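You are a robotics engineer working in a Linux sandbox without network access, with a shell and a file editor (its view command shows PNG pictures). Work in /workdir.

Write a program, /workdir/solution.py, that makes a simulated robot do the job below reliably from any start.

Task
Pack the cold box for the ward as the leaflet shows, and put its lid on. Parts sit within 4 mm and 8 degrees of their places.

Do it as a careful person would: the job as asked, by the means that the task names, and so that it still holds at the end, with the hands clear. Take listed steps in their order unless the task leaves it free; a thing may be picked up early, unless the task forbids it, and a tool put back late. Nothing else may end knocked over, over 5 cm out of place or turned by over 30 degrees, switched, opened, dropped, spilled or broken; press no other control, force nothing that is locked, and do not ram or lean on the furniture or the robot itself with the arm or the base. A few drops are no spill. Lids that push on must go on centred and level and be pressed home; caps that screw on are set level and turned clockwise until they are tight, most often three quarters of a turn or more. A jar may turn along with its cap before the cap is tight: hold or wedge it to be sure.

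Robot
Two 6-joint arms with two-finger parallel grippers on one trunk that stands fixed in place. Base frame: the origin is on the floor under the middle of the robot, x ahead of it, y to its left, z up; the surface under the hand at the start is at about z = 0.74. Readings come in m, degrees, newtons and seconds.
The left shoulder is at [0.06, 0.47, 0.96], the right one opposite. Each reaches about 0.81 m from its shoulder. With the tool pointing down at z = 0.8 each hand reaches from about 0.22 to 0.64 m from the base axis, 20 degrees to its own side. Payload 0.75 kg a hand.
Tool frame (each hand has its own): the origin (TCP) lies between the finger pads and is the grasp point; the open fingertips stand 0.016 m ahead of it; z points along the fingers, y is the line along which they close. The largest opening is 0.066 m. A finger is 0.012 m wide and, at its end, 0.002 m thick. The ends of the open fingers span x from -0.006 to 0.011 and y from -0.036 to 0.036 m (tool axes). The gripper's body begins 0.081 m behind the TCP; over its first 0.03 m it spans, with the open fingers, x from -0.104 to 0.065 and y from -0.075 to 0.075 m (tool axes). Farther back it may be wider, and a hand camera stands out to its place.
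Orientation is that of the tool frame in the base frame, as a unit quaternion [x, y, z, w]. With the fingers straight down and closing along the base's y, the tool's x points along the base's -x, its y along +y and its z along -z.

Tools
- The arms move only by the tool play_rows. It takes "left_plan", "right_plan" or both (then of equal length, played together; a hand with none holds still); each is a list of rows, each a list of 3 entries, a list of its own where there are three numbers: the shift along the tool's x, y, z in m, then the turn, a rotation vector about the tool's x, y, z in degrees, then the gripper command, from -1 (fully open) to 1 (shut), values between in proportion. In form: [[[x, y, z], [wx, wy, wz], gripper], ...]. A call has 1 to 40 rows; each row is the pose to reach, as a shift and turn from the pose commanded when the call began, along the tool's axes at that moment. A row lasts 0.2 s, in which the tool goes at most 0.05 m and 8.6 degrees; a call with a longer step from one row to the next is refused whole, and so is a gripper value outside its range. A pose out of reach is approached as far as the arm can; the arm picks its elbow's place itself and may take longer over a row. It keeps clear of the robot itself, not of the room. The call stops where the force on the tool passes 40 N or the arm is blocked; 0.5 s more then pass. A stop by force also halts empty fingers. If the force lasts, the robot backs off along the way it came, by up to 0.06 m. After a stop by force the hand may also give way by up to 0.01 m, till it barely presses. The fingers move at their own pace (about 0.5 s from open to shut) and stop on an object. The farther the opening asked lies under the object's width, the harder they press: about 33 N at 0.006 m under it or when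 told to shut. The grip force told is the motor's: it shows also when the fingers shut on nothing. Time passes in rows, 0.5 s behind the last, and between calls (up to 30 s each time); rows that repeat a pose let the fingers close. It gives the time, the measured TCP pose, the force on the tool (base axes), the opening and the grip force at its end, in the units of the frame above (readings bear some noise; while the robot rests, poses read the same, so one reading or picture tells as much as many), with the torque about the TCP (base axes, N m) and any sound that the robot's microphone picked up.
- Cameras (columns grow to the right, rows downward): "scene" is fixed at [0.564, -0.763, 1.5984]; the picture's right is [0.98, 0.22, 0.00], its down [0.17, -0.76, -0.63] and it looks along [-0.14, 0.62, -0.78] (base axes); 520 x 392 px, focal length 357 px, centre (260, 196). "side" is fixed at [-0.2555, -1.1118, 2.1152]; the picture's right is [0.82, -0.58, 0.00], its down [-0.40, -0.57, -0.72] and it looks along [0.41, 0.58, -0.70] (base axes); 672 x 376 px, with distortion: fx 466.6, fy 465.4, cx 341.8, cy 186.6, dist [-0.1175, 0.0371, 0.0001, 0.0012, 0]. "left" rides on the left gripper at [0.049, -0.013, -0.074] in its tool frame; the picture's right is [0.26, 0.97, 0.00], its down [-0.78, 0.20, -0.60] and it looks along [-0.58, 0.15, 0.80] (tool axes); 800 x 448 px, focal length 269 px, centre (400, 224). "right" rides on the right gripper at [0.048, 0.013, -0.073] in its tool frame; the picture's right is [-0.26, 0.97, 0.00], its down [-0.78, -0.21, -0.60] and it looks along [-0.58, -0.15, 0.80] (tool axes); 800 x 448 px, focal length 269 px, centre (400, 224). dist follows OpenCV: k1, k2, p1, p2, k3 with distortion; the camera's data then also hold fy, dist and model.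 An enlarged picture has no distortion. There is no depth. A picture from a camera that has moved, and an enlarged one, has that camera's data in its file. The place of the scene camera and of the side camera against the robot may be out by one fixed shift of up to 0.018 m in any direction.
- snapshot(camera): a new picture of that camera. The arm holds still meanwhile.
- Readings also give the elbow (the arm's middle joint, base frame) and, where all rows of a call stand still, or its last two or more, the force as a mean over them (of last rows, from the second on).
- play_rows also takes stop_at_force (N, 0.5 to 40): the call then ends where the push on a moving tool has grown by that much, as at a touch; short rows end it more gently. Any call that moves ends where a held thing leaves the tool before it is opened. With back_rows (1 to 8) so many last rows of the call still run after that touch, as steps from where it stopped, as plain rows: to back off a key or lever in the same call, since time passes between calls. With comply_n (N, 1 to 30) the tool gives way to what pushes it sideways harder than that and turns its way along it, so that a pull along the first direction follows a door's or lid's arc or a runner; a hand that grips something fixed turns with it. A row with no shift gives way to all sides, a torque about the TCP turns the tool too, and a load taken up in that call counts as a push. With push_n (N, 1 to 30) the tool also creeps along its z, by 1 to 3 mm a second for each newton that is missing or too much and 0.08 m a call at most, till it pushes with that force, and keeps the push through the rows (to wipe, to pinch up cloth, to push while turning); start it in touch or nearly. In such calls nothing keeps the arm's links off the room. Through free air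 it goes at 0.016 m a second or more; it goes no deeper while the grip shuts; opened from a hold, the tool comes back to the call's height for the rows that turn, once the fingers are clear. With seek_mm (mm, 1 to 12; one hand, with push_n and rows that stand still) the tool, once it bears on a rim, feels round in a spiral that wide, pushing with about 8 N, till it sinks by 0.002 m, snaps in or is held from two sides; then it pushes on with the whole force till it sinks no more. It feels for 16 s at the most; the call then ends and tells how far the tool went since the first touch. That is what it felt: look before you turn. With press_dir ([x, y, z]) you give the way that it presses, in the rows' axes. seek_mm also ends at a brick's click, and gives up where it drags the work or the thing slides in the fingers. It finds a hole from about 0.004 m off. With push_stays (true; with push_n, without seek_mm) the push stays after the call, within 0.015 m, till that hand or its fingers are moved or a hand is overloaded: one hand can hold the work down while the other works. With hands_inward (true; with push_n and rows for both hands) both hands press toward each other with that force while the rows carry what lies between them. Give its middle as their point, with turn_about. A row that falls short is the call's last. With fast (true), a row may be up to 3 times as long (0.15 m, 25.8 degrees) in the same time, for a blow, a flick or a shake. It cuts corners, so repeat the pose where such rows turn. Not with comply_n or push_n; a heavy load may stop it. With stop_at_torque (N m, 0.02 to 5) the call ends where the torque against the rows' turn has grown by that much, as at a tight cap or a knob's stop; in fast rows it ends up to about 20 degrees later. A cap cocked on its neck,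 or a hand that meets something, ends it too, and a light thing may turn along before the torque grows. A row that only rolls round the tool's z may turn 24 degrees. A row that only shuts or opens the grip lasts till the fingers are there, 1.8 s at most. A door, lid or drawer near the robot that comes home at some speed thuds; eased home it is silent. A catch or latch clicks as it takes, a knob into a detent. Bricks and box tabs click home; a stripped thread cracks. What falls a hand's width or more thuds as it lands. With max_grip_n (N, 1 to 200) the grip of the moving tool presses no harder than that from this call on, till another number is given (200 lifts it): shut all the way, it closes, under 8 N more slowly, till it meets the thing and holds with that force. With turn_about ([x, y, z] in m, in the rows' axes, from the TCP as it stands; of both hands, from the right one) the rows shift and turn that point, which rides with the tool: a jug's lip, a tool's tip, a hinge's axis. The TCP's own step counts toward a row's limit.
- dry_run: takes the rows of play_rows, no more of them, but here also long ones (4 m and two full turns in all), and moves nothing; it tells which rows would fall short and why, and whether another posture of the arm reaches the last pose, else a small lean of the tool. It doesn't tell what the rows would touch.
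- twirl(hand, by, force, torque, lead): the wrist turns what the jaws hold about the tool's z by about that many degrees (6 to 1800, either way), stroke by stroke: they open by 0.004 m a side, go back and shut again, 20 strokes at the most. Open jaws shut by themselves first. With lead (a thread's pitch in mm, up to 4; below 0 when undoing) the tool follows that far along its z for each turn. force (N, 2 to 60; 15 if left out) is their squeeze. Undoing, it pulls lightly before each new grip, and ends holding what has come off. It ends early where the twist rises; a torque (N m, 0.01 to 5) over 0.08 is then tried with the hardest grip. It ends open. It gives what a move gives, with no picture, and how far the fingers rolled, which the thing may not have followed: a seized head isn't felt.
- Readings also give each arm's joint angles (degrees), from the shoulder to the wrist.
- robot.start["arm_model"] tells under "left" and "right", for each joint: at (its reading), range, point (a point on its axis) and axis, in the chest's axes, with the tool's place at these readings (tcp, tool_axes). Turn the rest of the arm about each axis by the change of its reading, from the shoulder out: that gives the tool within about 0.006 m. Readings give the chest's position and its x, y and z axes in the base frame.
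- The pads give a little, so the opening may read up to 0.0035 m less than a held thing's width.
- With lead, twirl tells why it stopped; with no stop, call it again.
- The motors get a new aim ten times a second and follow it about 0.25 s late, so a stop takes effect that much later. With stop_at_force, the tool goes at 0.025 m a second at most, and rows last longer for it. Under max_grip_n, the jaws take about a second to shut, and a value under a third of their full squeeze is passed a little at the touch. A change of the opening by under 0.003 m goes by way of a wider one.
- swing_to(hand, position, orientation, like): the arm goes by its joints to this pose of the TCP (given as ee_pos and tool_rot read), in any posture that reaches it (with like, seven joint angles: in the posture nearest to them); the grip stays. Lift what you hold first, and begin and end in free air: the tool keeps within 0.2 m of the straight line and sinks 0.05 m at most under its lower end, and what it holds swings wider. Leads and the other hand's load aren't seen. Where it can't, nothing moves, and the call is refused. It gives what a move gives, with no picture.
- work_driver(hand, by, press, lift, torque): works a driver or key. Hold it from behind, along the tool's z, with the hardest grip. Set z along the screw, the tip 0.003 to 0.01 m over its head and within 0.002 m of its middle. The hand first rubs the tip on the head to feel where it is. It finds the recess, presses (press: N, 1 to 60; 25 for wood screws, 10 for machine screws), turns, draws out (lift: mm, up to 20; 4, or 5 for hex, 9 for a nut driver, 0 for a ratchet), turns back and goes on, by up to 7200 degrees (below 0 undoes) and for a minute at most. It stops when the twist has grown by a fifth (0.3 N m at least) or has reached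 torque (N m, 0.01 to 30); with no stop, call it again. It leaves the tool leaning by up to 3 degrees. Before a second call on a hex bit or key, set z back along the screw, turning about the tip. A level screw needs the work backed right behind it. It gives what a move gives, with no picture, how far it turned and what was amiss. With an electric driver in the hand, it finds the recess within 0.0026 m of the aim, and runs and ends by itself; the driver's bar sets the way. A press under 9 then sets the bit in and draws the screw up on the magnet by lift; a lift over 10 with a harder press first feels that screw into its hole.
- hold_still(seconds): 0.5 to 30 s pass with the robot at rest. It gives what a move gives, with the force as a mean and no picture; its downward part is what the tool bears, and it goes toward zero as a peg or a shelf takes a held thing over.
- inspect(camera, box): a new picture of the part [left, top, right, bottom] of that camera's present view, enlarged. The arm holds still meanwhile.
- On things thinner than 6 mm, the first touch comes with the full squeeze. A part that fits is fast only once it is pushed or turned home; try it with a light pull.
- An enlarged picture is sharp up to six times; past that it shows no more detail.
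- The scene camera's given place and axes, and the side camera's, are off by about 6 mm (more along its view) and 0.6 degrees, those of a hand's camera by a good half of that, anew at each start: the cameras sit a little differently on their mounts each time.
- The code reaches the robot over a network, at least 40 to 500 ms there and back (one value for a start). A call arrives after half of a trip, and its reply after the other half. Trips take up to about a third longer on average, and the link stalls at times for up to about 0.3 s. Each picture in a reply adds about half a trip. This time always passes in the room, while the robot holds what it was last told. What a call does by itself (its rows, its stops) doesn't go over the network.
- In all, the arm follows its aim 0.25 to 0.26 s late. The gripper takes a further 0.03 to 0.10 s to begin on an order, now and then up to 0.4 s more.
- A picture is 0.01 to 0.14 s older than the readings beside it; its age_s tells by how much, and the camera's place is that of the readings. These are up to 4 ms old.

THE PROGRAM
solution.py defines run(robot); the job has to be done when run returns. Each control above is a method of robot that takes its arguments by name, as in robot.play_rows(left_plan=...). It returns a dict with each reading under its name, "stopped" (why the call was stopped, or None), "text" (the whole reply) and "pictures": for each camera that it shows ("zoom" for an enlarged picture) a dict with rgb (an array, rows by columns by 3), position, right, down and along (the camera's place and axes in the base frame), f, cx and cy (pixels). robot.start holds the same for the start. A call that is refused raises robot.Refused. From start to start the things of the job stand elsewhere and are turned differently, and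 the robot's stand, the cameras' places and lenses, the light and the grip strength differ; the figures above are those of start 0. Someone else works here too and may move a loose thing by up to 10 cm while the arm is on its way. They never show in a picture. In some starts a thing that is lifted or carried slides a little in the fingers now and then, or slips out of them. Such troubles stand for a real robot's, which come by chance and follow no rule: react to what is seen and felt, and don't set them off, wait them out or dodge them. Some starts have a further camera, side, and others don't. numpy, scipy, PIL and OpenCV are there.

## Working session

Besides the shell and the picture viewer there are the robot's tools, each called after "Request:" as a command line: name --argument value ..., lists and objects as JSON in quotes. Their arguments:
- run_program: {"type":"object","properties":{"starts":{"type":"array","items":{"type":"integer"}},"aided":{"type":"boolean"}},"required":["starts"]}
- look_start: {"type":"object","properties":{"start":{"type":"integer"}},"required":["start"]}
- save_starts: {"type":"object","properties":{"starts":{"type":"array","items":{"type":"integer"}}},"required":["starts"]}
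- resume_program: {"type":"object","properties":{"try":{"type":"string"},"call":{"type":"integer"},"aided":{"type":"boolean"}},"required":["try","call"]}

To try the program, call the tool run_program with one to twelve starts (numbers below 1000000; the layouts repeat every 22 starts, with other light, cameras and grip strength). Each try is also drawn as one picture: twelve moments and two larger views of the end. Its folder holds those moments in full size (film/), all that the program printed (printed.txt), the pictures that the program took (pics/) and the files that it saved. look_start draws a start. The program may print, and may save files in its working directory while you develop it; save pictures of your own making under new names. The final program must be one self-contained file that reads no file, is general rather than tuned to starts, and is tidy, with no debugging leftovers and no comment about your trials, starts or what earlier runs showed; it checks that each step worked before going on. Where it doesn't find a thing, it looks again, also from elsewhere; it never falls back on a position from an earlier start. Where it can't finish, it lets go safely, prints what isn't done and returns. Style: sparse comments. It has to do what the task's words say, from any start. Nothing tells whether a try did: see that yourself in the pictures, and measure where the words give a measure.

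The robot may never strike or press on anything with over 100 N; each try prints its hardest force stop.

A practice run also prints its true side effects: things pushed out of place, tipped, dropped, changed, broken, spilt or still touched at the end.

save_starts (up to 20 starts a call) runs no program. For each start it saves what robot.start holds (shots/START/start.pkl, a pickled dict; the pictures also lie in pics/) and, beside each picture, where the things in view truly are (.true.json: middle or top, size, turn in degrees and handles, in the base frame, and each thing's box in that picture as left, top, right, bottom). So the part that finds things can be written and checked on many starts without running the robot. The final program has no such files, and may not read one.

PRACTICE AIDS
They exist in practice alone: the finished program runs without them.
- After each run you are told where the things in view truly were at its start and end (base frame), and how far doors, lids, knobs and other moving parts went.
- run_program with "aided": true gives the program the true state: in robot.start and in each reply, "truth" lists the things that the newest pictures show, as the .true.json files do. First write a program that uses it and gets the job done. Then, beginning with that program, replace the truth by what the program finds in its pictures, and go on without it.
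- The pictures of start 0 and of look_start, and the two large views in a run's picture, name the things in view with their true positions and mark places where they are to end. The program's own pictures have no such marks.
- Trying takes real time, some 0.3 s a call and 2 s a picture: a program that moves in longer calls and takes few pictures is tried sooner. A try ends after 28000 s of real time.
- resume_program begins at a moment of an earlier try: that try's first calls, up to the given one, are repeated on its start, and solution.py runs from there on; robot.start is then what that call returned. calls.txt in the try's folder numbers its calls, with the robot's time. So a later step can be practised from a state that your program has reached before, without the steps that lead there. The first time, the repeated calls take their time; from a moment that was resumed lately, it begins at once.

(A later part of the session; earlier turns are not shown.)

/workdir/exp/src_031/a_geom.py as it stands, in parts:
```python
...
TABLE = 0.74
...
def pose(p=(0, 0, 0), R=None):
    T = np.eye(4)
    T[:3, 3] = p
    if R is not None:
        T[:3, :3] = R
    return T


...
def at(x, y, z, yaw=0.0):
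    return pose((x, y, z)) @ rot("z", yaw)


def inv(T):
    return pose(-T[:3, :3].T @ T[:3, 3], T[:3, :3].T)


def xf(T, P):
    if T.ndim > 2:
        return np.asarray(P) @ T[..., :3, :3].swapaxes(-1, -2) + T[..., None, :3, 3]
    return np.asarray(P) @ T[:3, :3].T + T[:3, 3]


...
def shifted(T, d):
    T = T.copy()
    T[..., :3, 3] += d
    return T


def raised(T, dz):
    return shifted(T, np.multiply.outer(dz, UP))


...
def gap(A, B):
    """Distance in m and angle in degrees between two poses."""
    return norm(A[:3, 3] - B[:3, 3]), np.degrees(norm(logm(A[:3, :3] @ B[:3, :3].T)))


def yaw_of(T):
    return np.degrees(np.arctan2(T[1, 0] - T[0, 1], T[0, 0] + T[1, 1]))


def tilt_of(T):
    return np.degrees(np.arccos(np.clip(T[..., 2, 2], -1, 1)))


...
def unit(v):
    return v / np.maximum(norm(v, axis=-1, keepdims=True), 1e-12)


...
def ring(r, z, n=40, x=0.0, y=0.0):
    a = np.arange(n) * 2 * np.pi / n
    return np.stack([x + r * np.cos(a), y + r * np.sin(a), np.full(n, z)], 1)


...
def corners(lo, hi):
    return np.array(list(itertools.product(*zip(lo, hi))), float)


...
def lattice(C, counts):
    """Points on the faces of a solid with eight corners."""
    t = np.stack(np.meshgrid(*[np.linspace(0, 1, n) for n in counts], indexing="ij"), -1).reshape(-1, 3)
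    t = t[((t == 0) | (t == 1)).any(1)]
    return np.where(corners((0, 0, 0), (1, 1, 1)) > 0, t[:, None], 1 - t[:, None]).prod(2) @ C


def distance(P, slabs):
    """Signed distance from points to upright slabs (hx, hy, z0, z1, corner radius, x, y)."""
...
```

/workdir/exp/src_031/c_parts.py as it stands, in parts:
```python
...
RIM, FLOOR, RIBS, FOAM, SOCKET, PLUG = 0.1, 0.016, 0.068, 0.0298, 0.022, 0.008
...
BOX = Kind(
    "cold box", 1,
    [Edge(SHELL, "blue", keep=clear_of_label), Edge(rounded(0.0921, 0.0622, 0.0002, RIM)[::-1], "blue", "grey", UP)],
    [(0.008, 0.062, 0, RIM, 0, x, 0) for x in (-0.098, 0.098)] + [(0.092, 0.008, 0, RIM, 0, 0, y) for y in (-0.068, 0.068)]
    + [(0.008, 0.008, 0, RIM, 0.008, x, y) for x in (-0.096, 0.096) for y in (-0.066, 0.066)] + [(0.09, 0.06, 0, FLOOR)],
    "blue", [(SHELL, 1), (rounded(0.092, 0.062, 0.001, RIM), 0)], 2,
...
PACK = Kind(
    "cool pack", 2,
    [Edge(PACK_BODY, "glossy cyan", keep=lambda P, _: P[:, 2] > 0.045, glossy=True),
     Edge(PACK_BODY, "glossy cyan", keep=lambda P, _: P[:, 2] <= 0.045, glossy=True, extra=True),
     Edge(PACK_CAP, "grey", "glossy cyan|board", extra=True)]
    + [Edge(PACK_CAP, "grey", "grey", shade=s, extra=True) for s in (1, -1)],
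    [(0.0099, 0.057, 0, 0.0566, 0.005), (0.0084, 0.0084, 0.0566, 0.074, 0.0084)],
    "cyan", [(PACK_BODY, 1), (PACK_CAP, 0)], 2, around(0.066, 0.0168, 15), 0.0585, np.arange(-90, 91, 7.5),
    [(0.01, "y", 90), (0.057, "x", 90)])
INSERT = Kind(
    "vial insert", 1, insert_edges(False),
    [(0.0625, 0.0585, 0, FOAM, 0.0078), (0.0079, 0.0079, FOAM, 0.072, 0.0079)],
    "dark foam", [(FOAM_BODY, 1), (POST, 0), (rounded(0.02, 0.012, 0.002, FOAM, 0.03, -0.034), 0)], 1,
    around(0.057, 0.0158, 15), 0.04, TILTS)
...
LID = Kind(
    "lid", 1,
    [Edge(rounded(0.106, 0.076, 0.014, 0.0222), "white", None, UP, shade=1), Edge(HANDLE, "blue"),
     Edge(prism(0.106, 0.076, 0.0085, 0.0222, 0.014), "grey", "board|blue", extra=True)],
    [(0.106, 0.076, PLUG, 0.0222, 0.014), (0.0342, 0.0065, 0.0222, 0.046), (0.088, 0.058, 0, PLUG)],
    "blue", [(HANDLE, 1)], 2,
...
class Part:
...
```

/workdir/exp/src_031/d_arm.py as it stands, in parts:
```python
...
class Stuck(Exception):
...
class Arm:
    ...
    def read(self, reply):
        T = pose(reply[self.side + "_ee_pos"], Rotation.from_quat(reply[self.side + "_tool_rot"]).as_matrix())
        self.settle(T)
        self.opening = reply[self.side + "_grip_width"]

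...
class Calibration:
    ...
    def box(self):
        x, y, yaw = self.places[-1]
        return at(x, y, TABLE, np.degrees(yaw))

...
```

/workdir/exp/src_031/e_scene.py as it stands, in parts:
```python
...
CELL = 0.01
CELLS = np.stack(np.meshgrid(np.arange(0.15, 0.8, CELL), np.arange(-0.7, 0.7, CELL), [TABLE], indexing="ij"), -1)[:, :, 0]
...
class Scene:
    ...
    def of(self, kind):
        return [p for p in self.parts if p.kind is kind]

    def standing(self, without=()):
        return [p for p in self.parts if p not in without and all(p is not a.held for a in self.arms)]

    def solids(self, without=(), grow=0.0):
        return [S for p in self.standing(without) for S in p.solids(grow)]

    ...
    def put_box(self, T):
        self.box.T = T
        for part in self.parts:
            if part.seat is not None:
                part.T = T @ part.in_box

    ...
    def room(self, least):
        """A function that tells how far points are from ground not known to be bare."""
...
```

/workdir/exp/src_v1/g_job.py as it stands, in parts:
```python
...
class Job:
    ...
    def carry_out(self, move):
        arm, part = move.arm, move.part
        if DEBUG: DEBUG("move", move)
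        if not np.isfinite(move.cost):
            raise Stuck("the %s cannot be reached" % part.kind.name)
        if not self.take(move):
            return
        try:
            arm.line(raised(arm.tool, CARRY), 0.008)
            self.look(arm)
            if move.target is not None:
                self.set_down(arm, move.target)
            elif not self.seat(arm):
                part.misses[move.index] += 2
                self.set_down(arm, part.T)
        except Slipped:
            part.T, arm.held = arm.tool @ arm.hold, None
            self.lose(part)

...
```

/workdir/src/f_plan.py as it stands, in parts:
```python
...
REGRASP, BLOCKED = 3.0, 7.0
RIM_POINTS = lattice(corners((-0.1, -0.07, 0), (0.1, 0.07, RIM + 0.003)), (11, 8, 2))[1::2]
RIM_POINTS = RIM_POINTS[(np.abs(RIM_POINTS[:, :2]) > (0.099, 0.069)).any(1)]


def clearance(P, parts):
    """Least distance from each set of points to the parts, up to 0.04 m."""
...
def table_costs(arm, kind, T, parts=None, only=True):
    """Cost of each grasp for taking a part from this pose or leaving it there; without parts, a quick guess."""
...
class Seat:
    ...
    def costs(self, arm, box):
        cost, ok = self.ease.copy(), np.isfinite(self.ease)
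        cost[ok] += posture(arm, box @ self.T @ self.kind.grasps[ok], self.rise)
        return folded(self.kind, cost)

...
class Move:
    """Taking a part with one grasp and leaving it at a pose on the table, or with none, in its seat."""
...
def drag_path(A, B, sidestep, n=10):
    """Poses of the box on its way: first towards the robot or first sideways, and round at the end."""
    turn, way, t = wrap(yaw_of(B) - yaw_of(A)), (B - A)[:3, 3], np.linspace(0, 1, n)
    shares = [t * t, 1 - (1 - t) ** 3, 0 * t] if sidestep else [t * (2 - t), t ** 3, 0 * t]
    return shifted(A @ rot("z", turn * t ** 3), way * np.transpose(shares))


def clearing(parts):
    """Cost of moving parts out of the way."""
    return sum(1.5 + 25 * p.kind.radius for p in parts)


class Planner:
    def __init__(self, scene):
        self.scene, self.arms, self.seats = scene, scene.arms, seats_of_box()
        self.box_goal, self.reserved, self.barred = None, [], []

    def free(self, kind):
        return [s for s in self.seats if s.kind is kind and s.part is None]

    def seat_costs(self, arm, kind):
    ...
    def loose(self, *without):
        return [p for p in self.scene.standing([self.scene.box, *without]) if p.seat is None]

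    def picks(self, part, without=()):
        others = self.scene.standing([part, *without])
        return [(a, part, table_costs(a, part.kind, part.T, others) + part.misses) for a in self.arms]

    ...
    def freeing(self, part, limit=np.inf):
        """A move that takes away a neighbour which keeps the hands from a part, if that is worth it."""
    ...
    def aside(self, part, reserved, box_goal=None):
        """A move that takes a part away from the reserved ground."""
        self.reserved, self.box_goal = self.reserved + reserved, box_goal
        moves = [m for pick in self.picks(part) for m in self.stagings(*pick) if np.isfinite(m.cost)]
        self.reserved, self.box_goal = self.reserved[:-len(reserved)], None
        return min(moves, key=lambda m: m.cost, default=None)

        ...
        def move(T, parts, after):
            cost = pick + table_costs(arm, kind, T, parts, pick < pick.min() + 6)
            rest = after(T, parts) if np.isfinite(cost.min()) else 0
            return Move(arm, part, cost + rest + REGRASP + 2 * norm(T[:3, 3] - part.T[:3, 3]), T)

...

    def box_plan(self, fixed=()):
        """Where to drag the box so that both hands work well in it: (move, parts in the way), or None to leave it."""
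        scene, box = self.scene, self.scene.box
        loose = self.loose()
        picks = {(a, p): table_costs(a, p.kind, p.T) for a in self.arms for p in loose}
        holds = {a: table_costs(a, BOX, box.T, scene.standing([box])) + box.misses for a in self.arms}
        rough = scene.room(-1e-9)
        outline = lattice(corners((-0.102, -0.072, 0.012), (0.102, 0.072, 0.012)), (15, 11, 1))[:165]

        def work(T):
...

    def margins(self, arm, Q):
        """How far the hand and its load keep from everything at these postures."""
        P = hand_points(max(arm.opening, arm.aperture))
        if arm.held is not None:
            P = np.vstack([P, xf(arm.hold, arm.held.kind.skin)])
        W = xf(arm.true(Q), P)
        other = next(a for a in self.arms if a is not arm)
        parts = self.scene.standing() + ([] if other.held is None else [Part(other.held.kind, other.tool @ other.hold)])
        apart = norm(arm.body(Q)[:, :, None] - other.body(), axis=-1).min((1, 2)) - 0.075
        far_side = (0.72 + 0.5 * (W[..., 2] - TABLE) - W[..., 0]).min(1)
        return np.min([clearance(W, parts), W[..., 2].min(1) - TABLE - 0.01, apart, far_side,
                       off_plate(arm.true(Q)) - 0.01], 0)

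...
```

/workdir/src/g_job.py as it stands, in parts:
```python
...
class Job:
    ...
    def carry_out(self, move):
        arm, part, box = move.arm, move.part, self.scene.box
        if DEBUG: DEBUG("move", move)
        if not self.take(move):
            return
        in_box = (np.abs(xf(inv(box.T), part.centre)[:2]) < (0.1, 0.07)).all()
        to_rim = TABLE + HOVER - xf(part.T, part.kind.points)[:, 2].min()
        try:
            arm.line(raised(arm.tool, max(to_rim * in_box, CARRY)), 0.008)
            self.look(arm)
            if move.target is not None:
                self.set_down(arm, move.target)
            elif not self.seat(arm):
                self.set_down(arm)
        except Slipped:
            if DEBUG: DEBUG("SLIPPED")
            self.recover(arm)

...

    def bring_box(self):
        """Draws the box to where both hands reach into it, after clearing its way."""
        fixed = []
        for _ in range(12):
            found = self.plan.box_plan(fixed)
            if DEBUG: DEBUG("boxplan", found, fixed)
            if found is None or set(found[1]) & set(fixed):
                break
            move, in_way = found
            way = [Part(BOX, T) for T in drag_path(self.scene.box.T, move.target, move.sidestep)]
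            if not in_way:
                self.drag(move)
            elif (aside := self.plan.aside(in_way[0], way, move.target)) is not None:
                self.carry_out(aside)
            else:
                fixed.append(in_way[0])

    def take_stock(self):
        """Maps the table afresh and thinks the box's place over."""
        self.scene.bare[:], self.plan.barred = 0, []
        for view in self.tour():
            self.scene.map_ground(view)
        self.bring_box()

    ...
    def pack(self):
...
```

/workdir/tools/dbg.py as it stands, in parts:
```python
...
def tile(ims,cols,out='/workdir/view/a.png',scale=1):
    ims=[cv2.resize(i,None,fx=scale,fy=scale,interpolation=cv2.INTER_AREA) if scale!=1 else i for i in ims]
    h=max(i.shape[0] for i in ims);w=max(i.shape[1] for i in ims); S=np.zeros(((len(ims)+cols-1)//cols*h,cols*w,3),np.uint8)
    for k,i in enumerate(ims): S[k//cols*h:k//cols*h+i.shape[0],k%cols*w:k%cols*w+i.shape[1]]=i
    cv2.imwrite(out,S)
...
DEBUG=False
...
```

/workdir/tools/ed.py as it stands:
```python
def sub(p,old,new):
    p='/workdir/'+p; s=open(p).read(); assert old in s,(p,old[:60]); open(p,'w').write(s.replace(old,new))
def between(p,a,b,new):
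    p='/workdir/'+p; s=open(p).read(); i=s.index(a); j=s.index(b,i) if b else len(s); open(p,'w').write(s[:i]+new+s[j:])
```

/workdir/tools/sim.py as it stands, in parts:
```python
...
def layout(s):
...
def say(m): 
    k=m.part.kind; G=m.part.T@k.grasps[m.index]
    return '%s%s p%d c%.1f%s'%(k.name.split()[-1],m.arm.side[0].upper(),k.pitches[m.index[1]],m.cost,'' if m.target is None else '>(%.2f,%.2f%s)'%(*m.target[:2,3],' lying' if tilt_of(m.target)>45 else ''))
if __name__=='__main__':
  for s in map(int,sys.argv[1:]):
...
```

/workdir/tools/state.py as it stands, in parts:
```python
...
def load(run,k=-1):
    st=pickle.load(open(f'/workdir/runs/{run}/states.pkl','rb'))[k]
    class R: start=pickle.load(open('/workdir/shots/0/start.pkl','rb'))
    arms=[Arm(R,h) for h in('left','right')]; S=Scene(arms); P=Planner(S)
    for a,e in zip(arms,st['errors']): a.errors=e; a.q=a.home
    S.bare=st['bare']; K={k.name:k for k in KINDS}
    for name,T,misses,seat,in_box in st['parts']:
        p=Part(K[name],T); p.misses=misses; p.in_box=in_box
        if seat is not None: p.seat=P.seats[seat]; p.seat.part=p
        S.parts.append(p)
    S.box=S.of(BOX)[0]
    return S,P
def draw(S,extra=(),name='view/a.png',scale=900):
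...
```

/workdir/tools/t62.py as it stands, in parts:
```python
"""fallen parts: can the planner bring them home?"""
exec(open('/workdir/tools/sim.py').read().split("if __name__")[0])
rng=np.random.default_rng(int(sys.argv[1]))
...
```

```bash
cd /workdir && cat > tools/mc.py <<'EOF'
"""planner only, with random shifts and drops: mc.py first last"""
import os; os.environ['OMP_NUM_THREADS']=os.environ['OPENBLAS_NUM_THREADS']='1'
import time,traceback
src=open('/workdir/tools/sim.py').read().split("if __name__")[0]; exec(src)
cv2.setNumThreads(1)
SEATS=seats_of_box()
def seats_of_box():
    for s in SEATS: s.part=None
    return SEATS
class Fake(Job):
    def __init__(s,seed):
        s.rng=np.random.default_rng(seed); s.scene=S=layout(seed%22); s.arms=S.arms; s.plan=Planner(S); s.out=[]; s.n=0; s.worst=0
        s.boards=S.bare.copy(); s.remap()
        r=s.rng
        s.shifts=set(r.choice([0,0,1,1,2,2,3,4,5,6,7,8,9,10],2).tolist()); s.drops=set(r.choice([0,1,1,2,2,3,4,5,6,7,8,9,10],2).tolist()); s.takes=0
    def remap(s):
        S=s.scene; S.bare=s.boards.copy(); P=CELLS.reshape(-1,1,3)+(0,0,.012)
        S.bare[(clearance(P,S.parts)<.014).reshape(S.bare.shape)]=0
    def ground(s,kind,T):
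        W=xf(T,kind.skin); i=np.clip(np.rint((W-CELLS[0,0])[:,:2]/CELL).astype(int),0,np.subtract(s.boards.shape,1))
        return TABLE+.006*((s.boards[i[:,0],i[:,1]]<0)&(W[:,0]>.2)).any()
    def valid(s,part,T,gap_):
        W=xf(T,part.kind.skin); others=[p for p in s.scene.parts if p is not part and (p.seat is None or part.kind is not BOX)]
        if W[:,0].min()<.2 or W[:,0].max()>.72 or np.abs(W[:,1]).max()>.62: return False
        return clearance(W,others)>gap_ and all(clearance(xf(p.T,p.kind.skin),[Part(part.kind,T)])>gap_ for p in others)
    def shift(s,part):
        for _ in range(60):
            a=s.rng.uniform(0,2*np.pi); T=shifted(part.T,s.rng.uniform(.03,.1)*np.array([np.cos(a),np.sin(a),0]))
            T=raised(T,s.ground(part.kind,T)-xf(T,part.kind.points)[:,2].min())
            inbox=(np.abs(xf(inv(s.scene.box.T),T[:3,3])[:2])<(.11,.08)).all() and part.kind is not BOX
            if s.valid(part,T,.003) and not inbox and (part.kind is not BOX or T[2,3]<TABLE+.001):
                s.out.append('SHIFT %s>(%.2f,%.2f)'%(part.kind.name,*T[:2,3]))
                if part.kind is BOX: s.scene.put_box(T)
                else: part.T=T
                return
    def drop(s,part,goal):
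        r=s.rng; k=part.kind; S=s.scene
        for _ in range(200):
            t=r.uniform(0,1)*(r.random()<.3); c=part.centre*(1-t)+goal*t+r.normal(0,.03 if k.radius<.07 else .01,3)
            rest=k.rests[r.choice(len(k.rests),p={1:[1],2:[.2,.8],3:[.2,.7,.1]}[len(k.rests)])]
            T=at(c[0],c[1],TABLE,r.uniform(0,360) if k.radius<.07 else yaw_of(part.T)+r.normal(0,10))@rest
            inbox=(np.abs(xf(inv(S.box.T),c)[:2])<(.1,.07)).all()
            lid=S.of(LID)[0]; onlid=k is not LID and (np.abs(xf(inv(lid.T),c)[:2])<(.1,.07)).all()
            z=TABLE+FLOOR+FOAM*any(p.seat is not None for p in S.of(INSERT)) if inbox else lid.T[2,3]+.0222 if onlid else s.ground(k,T)
            T=raised(T,z+.0005-xf(T,k.points)[:,2].min())
            if (k.radius<.07 or not inbox) and s.valid(part,T,0):
                part.T=T; s.out.append('DROP %s>(%.2f,%.2f) tilt %d%s'%(k.name,*c[:2],tilt_of(T),' INBOX' if inbox else ' ONLID' if onlid else '')); return
    def step(s,move):
        s.n+=1; s.out.append(say(move)); s.worst=max(s.worst,move.cost)
        if s.n>40: raise Stuck('too many')
        s.takes+=1
        if s.takes-1 in s.shifts: s.shift(move.part); return False
        return True
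    def drag(s,move):
        if s.step(move): s.scene.put_box(shifted(move.target,.012*unit((s.scene.box.T-move.target)[:3,3])))
    def carry_out(s,move):
        if not s.step(move): return
        if s.takes-1 in s.drops: return s.drop(move.part,s.scene.box.centre if move.target is None else move.target[:3,3])
        if move.target is not None: move.part.T=move.target; return
        seat=min(s.plan.free(move.part.kind),key=lambda x:x.costs(move.arm,s.scene.box.T)[move.index])
        seat.part=move.part; move.part.seat=seat; move.part.in_box=seat.T; s.scene.put_box(s.scene.box.T)
    def look_again(s,part,views=()): pass
    def review(s): pass
    def tour(s): s.remap(); s.out.append('STOCK'); return []
if __name__=='__main__':
  seeds=range(int(sys.argv[1]),int(sys.argv[2])) if sys.argv[1]!='-' else map(int,sys.argv[2:])
  for seed in seeds:
    t=time.time(); J=Fake(seed); res='ok'
    try: J.pack()
    except Stuck as e: res='FAIL '+str(e)
    except Exception: res='FAIL CRASH '+traceback.format_exc()[-300:]
    if res!='ok':
        pickle.dump([dict(parts=[(p.kind.name,p.T.copy(),p.misses.copy(),p.seat and J.plan.seats.index(p.seat),p.in_box) for p in J.scene.parts],bare=J.scene.bare,errors=[a.errors for a in J.arms])],open('/workdir/exp/mc/%d.pkl'%seed,'wb'))
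    print(seed,res,'n=%d worst %.0f %.0fs ::'%(J.n,J.worst,time.time()-t),' | '.join(J.out),flush=True)
EOF
mkdir -p exp/mc; sed -i "s#st=pickle.load(open(f'/workdir/runs/{run}/states.pkl','rb'))\[k\]#st=pickle.load(open(f'/workdir/exp/mc/{run}.pkl' if isinstance(run,int) else f'/workdir/runs/{run}/states.pkl','rb'))[k]#" tools/state.py
(timeout 560 python3 tools/mc.py 0 200 > exp/mc/a.txt 2>&1 &) ; timeout 560 python3 tools/mc.py 1000 1200 > exp/mc/b.txt 2>&1; cat exp/mc/a.txt exp/mc/b.txt | awk -F'::' '{print $1}' | tr '\n' ';'; grep -h FAIL exp/mc/?.txt | cut -c1-900
```

```text
0 ok n=15 worst 17 10s ;1 ok n=15 worst 15 9s ;2 FAIL the cool pack cannot be brought to its place n=29 worst 10 179s ;3 ok n=17 worst 21 51s ;4 ok n=15 worst 12 29s ;5 ok n=16 worst 14 47s ;6 ok n=14 worst 14 24s ;7 ok n=17 worst 14 64s ;8 ok n=13 worst 4 23s ;9 ok n=12 worst 8 14s ;10 ok n=16 worst 18 7s ;11 ok n=15 worst 16 15s ;12 ok n=15 worst 12 29s ;13 ok n=13 worst 7 32s ;14 ok n=14 worst 12 18s ;1000 ok n=16 worst 18 8s ;1001 ok n=14 worst 16 15s ;1002 ok n=15 worst 5 32s ;1003 ok n=14 worst 4 40s ;1004 ok n=11 worst 6 20s ;1005 ok n=13 worst 4 77s ;1006 FAIL the cool pack cannot be brought to its place n=9 worst 23 33s ;1007 ok n=15 worst 14 11s ;1008 ok n=17 worst 15 17s ;1009 ok n=17 worst 11 111s ;1010 ok n=17 worst 14 12s ;1011 ok n=13 worst 9 7s ;1012 FAIL the cool pack cannot be brought to its place n=4 worst 2 26s ;1013 ok n=13 worst 13 6s ;1014 ok n=13 worst 5 29s ;1015 ok n=15 worst 15 22s ;1016 ok n=15 worst 12 32s ;1017 ok n=20 worst 15 41s ;2 FAIL the cool pack cannot be brought to its place n=29 worst 10 179s :: vialR p0 c4.5>(0.34,-0.24) | loggerL p-15 c4.8>(0.37,0.24) | SHIFT logger>(0.42,0.01) | loggerR p-30 c8.5>(0.37,-0.32) | DROP logger>(0.41,0.03) tilt 90 | packR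 p0 c9.3>(0.37,-0.44) | packR p0 c9.6>(0.34,-0.36) | packR p0 c9.0>(0.37,-0.44) | packR p0 c9.0>(0.37,-0.44) | packR p0 c9.0>(0.37,-0.44) | packR p0 c9.0>(0.37,-0.44) | SHIFT cool pack>(0.41,-0.39) | STOCK | packR p0 c9.2>(0.46,-0.44) | packR p0 c9.0>(0.46,-0.44) | packR p0 c9.0>(0.46,-0.44) | packR p0 c9.0>(0.46,-0.44) | packR p0 c9.0>(0.46,-0.44) | packR p0 c9.0>(0.46,-0.44) | STOCK | packR p0 c9.6>(0.28,-0.24) | packR p0 c9.0>(0.28,-0.24) | packR p0 c9.0>(0.28,-0.24) | packR p0 c9.0>(0.28,-0.24) | packR p0 c9.0>(0.28,-0.24) | packR p0 c9.0>(0.28,-0.24) | STOCK | packR p0 c9.3>(0.31,-0.12) | packR p0 c9.0>(0.31,-0.12) | packR p0 c9.0>(0.31,-0.12) | packR p
1006 FAIL the cool pack cannot be brought to its place n=9 worst 23 33s :: boxL p7 c0.6>(0.33,0.00) | packR p-7 c1.5 | DROP cool pack>(0.55,-0.37) tilt 90 | packR p82 c14.3>(0.25,-0.30 lying) | SHIFT cool pack>(0.55,-0.42) | packR p-82 c18.0>(0.31,-0.26 lying) | packR p-52 c10.1>(0.28,-0.28) | SHIFT cool pack>(0.26,-0.26) | packR p-52 c10.4>(0.28,-0.28) | DROP cool pack>(0.27,-0.30) tilt 90 | packR p82 c23.0>(0.24,-0.44 lying) | STOCK | packR p52 c11.2>(0.34,-0.16) | packR p-7 c1.4 | STOCK | STOCK | STOCK
1012 FAIL the cool pack cannot be brought to its place n=4 worst 2 26s :: boxR p0 c0.1>(0.33,-0.04) | packR p-7 c1.5 | DROP cool pack>(0.40,-0.16) tilt 90 | packR p-7 c1.5 | SHIFT cool pack>(0.55,-0.45) | packR p-7 c1.5 | STOCK | STOCK | STOCK | STOCK
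```

```bash
cd /workdir && (timeout 3000 python3 tools/mc.py 15 200 > exp/mc/a2.txt 2>&1 &) ; cat > tools/why.py <<'EOF'
exec(open('/workdir/tools/state.py').read())
ims=[]
for a in sys.argv[1:]:
    S,P=load(int(a) if a.isdigit() else a); im=draw(S,name=None,scale=600); cv2.putText(im,a,(5,20),0,.7,(0,0,0),2); ims.append(im[20:])
    print(a)
    for p in P.loose():
        c=min(c.min() for _,_,c in P.picks(p))
        if c>7: print('  ',p.kind.name,p.centre,'tilt %d'%tilt_of(p.T),'pick %.1f'%c,'nobox %.1f'%min(c.min() for _,_,c in P.picks(p,[S.box])),'alone %.1f'%min(c.min() for _,_,c in P.picks(p,S.parts)))
tile(ims,2)
EOF
python3 tools/why.py 2 1006 1012
```

```text
2
   logger [0.4095 0.0297 0.7465] tilt 90 pick inf nobox 2.0 alone 2.0
1006
   vial [0.727 0.152 0.755] tilt 90 pick 11.0 nobox 11.0 alone 11.0
   cool pack [ 0.2708 -0.2953  0.7504] tilt 90 pick inf nobox inf alone inf
1012
   logger [0.545 0.071 0.77 ] tilt 0 pick 7.4 nobox 7.4 alone 0.5
   cool pack [ 0.3954 -0.1554  0.7504] tilt 90 pick inf nobox 0.5 alone 0.5
```

View /workdir/view/a.png

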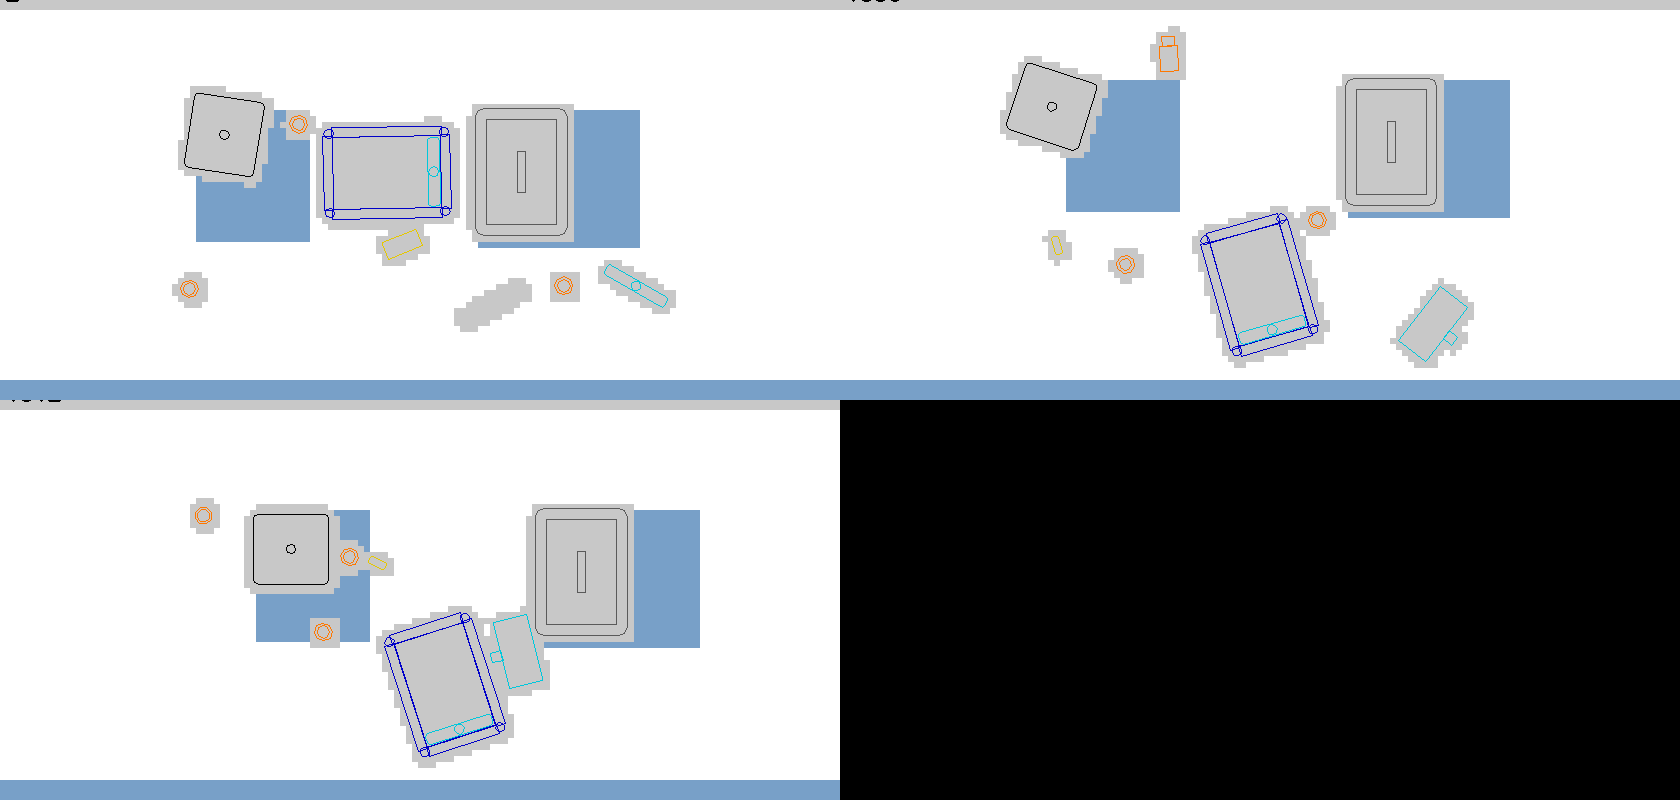

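```bash
cd /workdir && cat > /tmp/t.py <<'EOF'
exec(open('/workdir/tools/state.py').read())
S,P=load(1012)
box=S.box
print([table_costs(a,BOX,box.T,S.standing([box])).min() for a in S.arms])
print(P.box_plan())
p=[p for p in P.loose() if p.kind is PACK][0]
for y in (0,0.04,0.08,.12):
  for x in (.3,.33,.36):
    T=at(x,y,TABLE,yaw_of(box.T)); print(x,y,min(table_costs(a,PACK,p.T,[Part(BOX,T)]).min() for a in S.arms),[round(min(s.costs(a,T).min() for a in S.arms),1) for s in P.seats if s.part is None], S.room(-1e-9)(xf(T,BOX.skin)).min())
EOF
python3 /tmp/t.py; cat exp/mc/a2.txt | awk -F'::' '{print $1}' | tr '\n' ';'
```

```text
[np.float64(0.24145524733120727), np.float64(0.03968399124730064)]
(<__main__.Move object at 0x7fcbfa30a0d0>, [<__main__.Part object at 0x7fcc135dcfd0>])
0.3 0 3.411518860625292 [np.float64(1.0), np.float64(0.0), np.float64(0.8), np.float64(0.8), np.float64(0.7), np.float64(0.0), np.float64(0.1)] 0.0
0.33 0 3.411518860625292 [np.float64(1.2), np.float64(0.0), np.float64(0.8), np.float64(0.8), np.float64(0.7), np.float64(0.0), np.float64(0.1)] 0.01
0.36 0 3.4111843469510204 [np.float64(1.5), np.float64(0.0), np.float64(0.8), np.float64(1.1), np.float64(0.7), np.float64(0.0), np.float64(0.1)] 0.0
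0.3 0.04 1.1703728384978236 [np.float64(1.1), np.float64(0.0), np.float64(0.8), np.float64(1.1), np.float64(0.7), np.float64(0.0), np.float64(0.2)] 0.0
0.33 0.04 1.1703728384978236 [np.float64(1.1), np.float64(0.0), np.float64(0.8), np.float64(1.3), np.float64(0.7), np.float64(0.0), np.float64(0.2)] 0.0
0.36 0.04 1.1703728384978236 [np.float64(1.1), np.float64(0.0), np.float64(0.8), np.float64(1.3), np.float64(0.8), np.float64(0.0), np.float64(0.2)] 0.0
0.3 0.08 0.5076096551367848 [np.float64(1.1), np.float64(0.0), np.float64(0.9), np.float64(1.3), np.float64(0.7), np.float64(0.0), np.float64(0.2)] 0.0
0.33 0.08 0.5076096551367848 [np.float64(1.1), np.float64(0.0), np.float64(1.3), np.float64(1.3), np.float64(0.8), np.float64(0.0), np.float64(0.2)] 0.0
0.36 0.08 0.7051512288580847 [np.float64(1.1), np.float64(0.0), np.float64(1.3), np.float64(1.3), np.float64(0.8), np.float64(0.0), np.float64(0.2)] 0.0
0.3 0.12 0.5076096551367848 [np.float64(1.1), np.float64(0.0), np.float64(1.3), np.float64(1.3), np.float64(0.8), np.float64(0.0), np.float64(0.2)] 0.0
0.33 0.12 0.5076096551367848 [np.float64(1.1), np.float64(0.0), np.float64(1.3), np.float64(1.3), np.float64(0.8), np.float64(0.0), np.float64(0.2)] 0.0
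0.36 0.12 0.5076096551367848 [np.float64(1.1), np.float64(0.0), np.float64(1.3), np.float64(1.3), np.float64(0.8), np.float64(0.0), np.float64(0.2)] 0.0
15 ok n=17 worst 13 57s ;
```

```bash
cd /workdir && pkill -f tools/mc.py; cat > /tmp/e.py <<'EOF'
exec(open('/workdir/tools/ed.py').read())
F='src/f_plan.py'
sub(F,'self.reserved, self.box_goal = self.reserved + reserved, box_goal','self.reserved, self.box_goal = reserved, box_goal')
sub(F,'self.reserved, self.box_goal = self.reserved[:-len(reserved)], None','self.reserved, self.box_goal = [], None')
between(F,'    def box_plan(self','    def margins','''    def work(self, T, picks):
        """Cost of packing what is left with the box at this pose."""
        total = 0.0
        for seat in (s for s in self.seats if s.part is None):
            costs = {a: seat.costs(a, T) for a in self.arms}
            direct = [(picks[p][a] + costs[a]).min() - min(c.min() for c in picks[p].values())
                      for a in self.arms for p in picks if p.kind is seat.kind and np.isfinite(picks[p][a].min())]
            total += min(direct + [REGRASP + c.min() for c in costs.values()] + [50])
        return min(total, 70)

    def hemmed_in(self, T, picks, limit):
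        """Parts that are hard to take with the box at this pose, or a little short of it."""
        walls = [Part(BOX, shifted(T, lag * unit((self.scene.box.T - T)[:3, 3]))) for lag in (0, 0.018)]
        near = [p for p in picks if distance(xf(inv(T), [p.centre]), BOX.slabs)[0] < 0.1 and not self.scene.holds(p)]
        return [p for p in near if min(table_costs(a, p.kind, p.T, walls).min() for a in self.arms)
                > min(c.min() for c in picks[p].values()) + limit]

    def drag_way(self, goal, fixed, ground):
        """The better way for the box to a goal: its cost, the parts that have to go, and whether it sidesteps."""
        ways = [(np.inf, [], False)]
        for sidestep in (False, True):
            swept = xf(drag_path(self.scene.box.T, goal, sidestep), OUTLINE)
            room = ground(swept).min(1)
            if room.min() >= min(0.005, room[0]) and swept[..., 0].max() < 0.7 and ways[-1][0] > 0:
                gaps = [(p, clearance(swept, [p])) for p in self.loose() if not self.scene.holds(p)]
                in_way = [p for p, c in gaps if (c < np.minimum(np.linspace(0.016, 0.025, len(c)), c[0] - 0.002)).any()]
                tight = room[-1] < 0.025 or room.min() < min(0.015, room[0])
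                ways.append((clearing(in_way, fixed) + 10 * tight + sidestep, in_way, sidestep))
        return min(ways, key=lambda way: way[0])

    def box_plan(self, fixed=()):
        """Where to drag the box so that both hands work well in it: (move, parts in the way), or None to leave it."""
        box, ground = self.scene.box, self.scene.room(-1e-9)
        picks = {p: {a: table_costs(a, p.kind, p.T) for a in self.arms} for p in self.loose()}
        holds = self.picks(box)
        stands = itertools.product(np.arange(0.3, 0.43, 0.03), np.arange(-0.16, 0.17, 0.04), range(-60, 61, 15))
        goals = [at(x, y, TABLE, yaw_of(box.T) + turn) for x, y, turn in stands]
        goals += [at(x, y, TABLE, yaw_of(box.T)) for x, y, _ in ring(0.05, 0, 12, *box.T[:2, 3])]
        best, least = None, self.work(box.T, picks) + 20 * len(self.hemmed_in(box.T, picks, 9)) - 1.5
        for goal in goals:
            cost, in_way, sidestep = self.drag_way(goal, fixed, ground)
            if cost > least:
                continue
            moves = [Move(a, box, c + 0.5 * table_costs(a, BOX, goal, only=c < np.inf), goal, sidestep) for a, _, c in holds]
            move = min(moves, key=lambda m: m.cost)
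            cost += (gap(box.T, goal)[1] / 45) ** 2 + 0.3 * move.cost
            if cost < least and (cost := cost + self.work(goal, picks)) < least:
                hemmed = [p for p in self.hemmed_in(goal, picks, 5) if p not in in_way]
                if cost + clearing(hemmed, fixed) < least:
                    best, least = (move, in_way + hemmed), cost + clearing(hemmed, fixed)
        return best

''')
between(F,'def clearing(parts):','class Planner','''def clearing(parts, fixed=()):
    """Cost of moving parts out of the way."""
    return sum(np.inf if p in fixed else 1.5 + 25 * p.kind.radius for p in parts)


''')
sub(F,'''> (0.099, 0.069)).any(1)]
''','''> (0.099, 0.069)).any(1)]
OUTLINE = lattice(corners((-0.102, -0.072, 0.012), (0.102, 0.072, 0.012)), (15, 11, 1))[:165]
''')
sub('src/e_scene.py','''    def solids(self, without=(), grow=0.0):''','''    def holds(self, part):
        """Whether a part is within the box's walls."""
        return (np.abs(xf(inv(self.box.T), part.centre)[:2]) < (0.1, 0.07)).all()

    def solids(self, without=(), grow=0.0):''')
G='src/g_job.py'
sub(G,'''        arm, part, box = move.arm, move.part, self.scene.box
''','''        arm, part = move.arm, move.part
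''')
sub(G,'''        in_box = (np.abs(xf(inv(box.T), part.centre)[:2]) < (0.1, 0.07)).all()
''','')
sub(G,'to_rim * in_box','to_rim * self.scene.holds(part)')
between(G,'    def bring_box(self):','    def take_stock','''    def bring_box(self):
        """Draws the box to where both hands reach into it, after clearing its way."""
        plan, fixed = self.plan, []
        for _ in range(16):
            found = plan.box_plan(fixed)
            if DEBUG: DEBUG("boxplan", found, fixed)
            if found is None:
                break
            move, in_way = found
            way = [Part(BOX, T) for T in drag_path(self.scene.box.T, move.target, move.sidestep)]
            if not in_way:
                self.drag(move)
                fixed = []
            elif aside := plan.aside(in_way[0], way, move.target) or plan.freeing(in_way[0]):
                self.carry_out(aside)
            else:
                fixed.append(in_way[0])

''')
sub('src/c_parts.py','0.0585, np.arange(-90, 91, 7.5),','0.0585, np.arange(-105, 106, 7.5),')
EOF
python3 /tmp/e.py && ./mk.sh && python3 -c "
exec(open('/workdir/tools/dbg.py').read())
print(PACK.pitches); print(np.isfinite(PACK.effort).astype(int)[[0,3,6,9,12]])"; python3 tools/mc.py - 2 1012 & python3 tools/mc.py - 1006 1009; wait
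```

```text
[-105.   -97.5  -90.   -82.5  -75.   -67.5  -60.   -52.5  -45.   -37.5  -30.   -22.5  -15.    -7.5    0.     7.5   15.    22.5   30.    37.5   45.    52.5   60.    67.5
   75.    82.5   90.    97.5  105. ]
[[0 0 0 1 1 1 1 1 1 1 1 1 1 1 1 1 1 1 1 1 1 1 1 1 1 1 0 0 0]
 [0 0 0 0 0 1 1 1 1 1 1 1 1 1 1 1 1 1 1 1 1 1 1 1 1 0 0 0 0]
 [1 1 1 1 1 1 1 1 1 1 1 1 1 1 1 1 1 1 1 1 1 1 1 1 1 1 1 1 1]
 [0 0 0 0 0 1 1 1 1 1 1 1 1 1 1 1 1 1 1 1 1 1 1 1 1 0 0 0 0]
 [0 0 0 1 1 1 1 1 1 1 1 1 1 1 1 1 1 1 1 1 1 1 1 1 1 1 0 0 0]]
1006 FAIL the cool pack cannot be brought to its place n=9 worst 23 41s :: boxL p7 c0.6>(0.33,0.00) | packR p-7 c1.5 | DROP cool pack>(0.55,-0.37) tilt 90 | packR p82 c14.3>(0.25,-0.30 lying) | SHIFT cool pack>(0.55,-0.42) | packR p-82 c18.0>(0.31,-0.26 lying) | packR p-52 c10.1>(0.28,-0.28) | SHIFT cool pack>(0.26,-0.26) | packR p-52 c10.4>(0.28,-0.28) | DROP cool pack>(0.27,-0.30) tilt 90 | packR p82 c23.0>(0.24,-0.44 lying) | STOCK | packR p52 c11.2>(0.34,-0.16) | packR p-7 c1.4 | STOCK | STOCK | STOCK
2 ok n=16 worst 24 64s :: vialR p0 c4.5>(0.34,-0.24) | loggerL p-15 c4.8>(0.37,0.24) | SHIFT logger>(0.42,0.01) | loggerR p-30 c8.5>(0.37,-0.32) | DROP logger>(0.41,0.03) tilt 90 | boxL p7 c0.5>(0.58,0.06) | loggerL p112 c24.1>(0.48,0.41 lying) | boxL p7 c0.3>(0.30,-0.04) | packR p15 c1.1 | packR p-7 c1.3 | insertL p7 c0.2 | SHIFT vial insert>(0.63,0.37) | insertL p7 c0.1 | vialR p0 c1.0 | vialL p-7 c1.9 | vialL p15 c2.0 | loggerL p52 c11.3>(0.49,0.44) | loggerL p7 c0.6 | lidR p0 c0.1
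1012 ok n=17 worst 18 27s :: boxR p0 c0.1>(0.33,-0.04) | packR p-7 c1.5 | DROP cool pack>(0.40,-0.16) tilt 90 | packR p-7 c1.5 | SHIFT cool pack>(0.55,-0.45) | packR p-7 c1.5 | STOCK | boxR p0 c0.1>(0.30,0.04) | packR p-82 c17.9>(0.28,-0.30 lying) | packR p52 c12.3>(0.55,-0.12) | packR p22 c2.4 | SHIFT cool pack>(0.62,-0.07) | packR p30 c7.8>(0.55,-0.08) | DROP cool pack>(0.61,-0.09) tilt 90 | packR p-60 c17.2>(0.31,-0.32) | packR p22 c3.1 | insertL p7 c0.2 | vialL p0 c0.9 | vialL p7 c1.3 | vialL p15 c1.9 | loggerL p15 c1.7 | lidR p0 c0.3
1009 ok n=17 worst 11 133s :: vialL p0 c4.3>(0.40,0.16) | SHIFT vial>(0.47,0.01) | vialL p-15 c6.1>(0.46,0.36) | packR p0 c4.4>(0.34,-0.20) | DROP cool pack>(0.38,-0.10) tilt 0 | packR p0 c4.4>(0.34,-0.20) | boxR p22 c1.6>(0.30,0.00) | packR p-7 c1.2 | DROP cool pack>(0.31,-0.22) tilt 90 | packR p-7 c1.2 | packR p52 c10.5>(0.31,-0.20) | SHIFT cool pack>(0.23,-0.27) | packR p45 c10.1>(0.31,-0.20) | packR p15 c2.0 | insertL p15 c0.5 | vialL p0 c0.9 | vialL p0 c1.3 | vialL p30 c7.8>(0.40,0.16) | vialL p7 c1.6 | loggerL p0 c0.4 | lidR p7 c0.2
```

```bash
cd /workdir && (nice -n 19 timeout 2400 python3 tools/mc.py 15 300 > exp/mc/a2.txt 2>&1 &) ; (nice -n 19 timeout 2400 python3 tools/mc.py 1018 1300 > exp/mc/b2.txt 2>&1 &) ; (sleep 300; top -b -n1 | head -20 > /tmp/top.txt) > /dev/null 2>&1 &
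```

```text
(no output)
```

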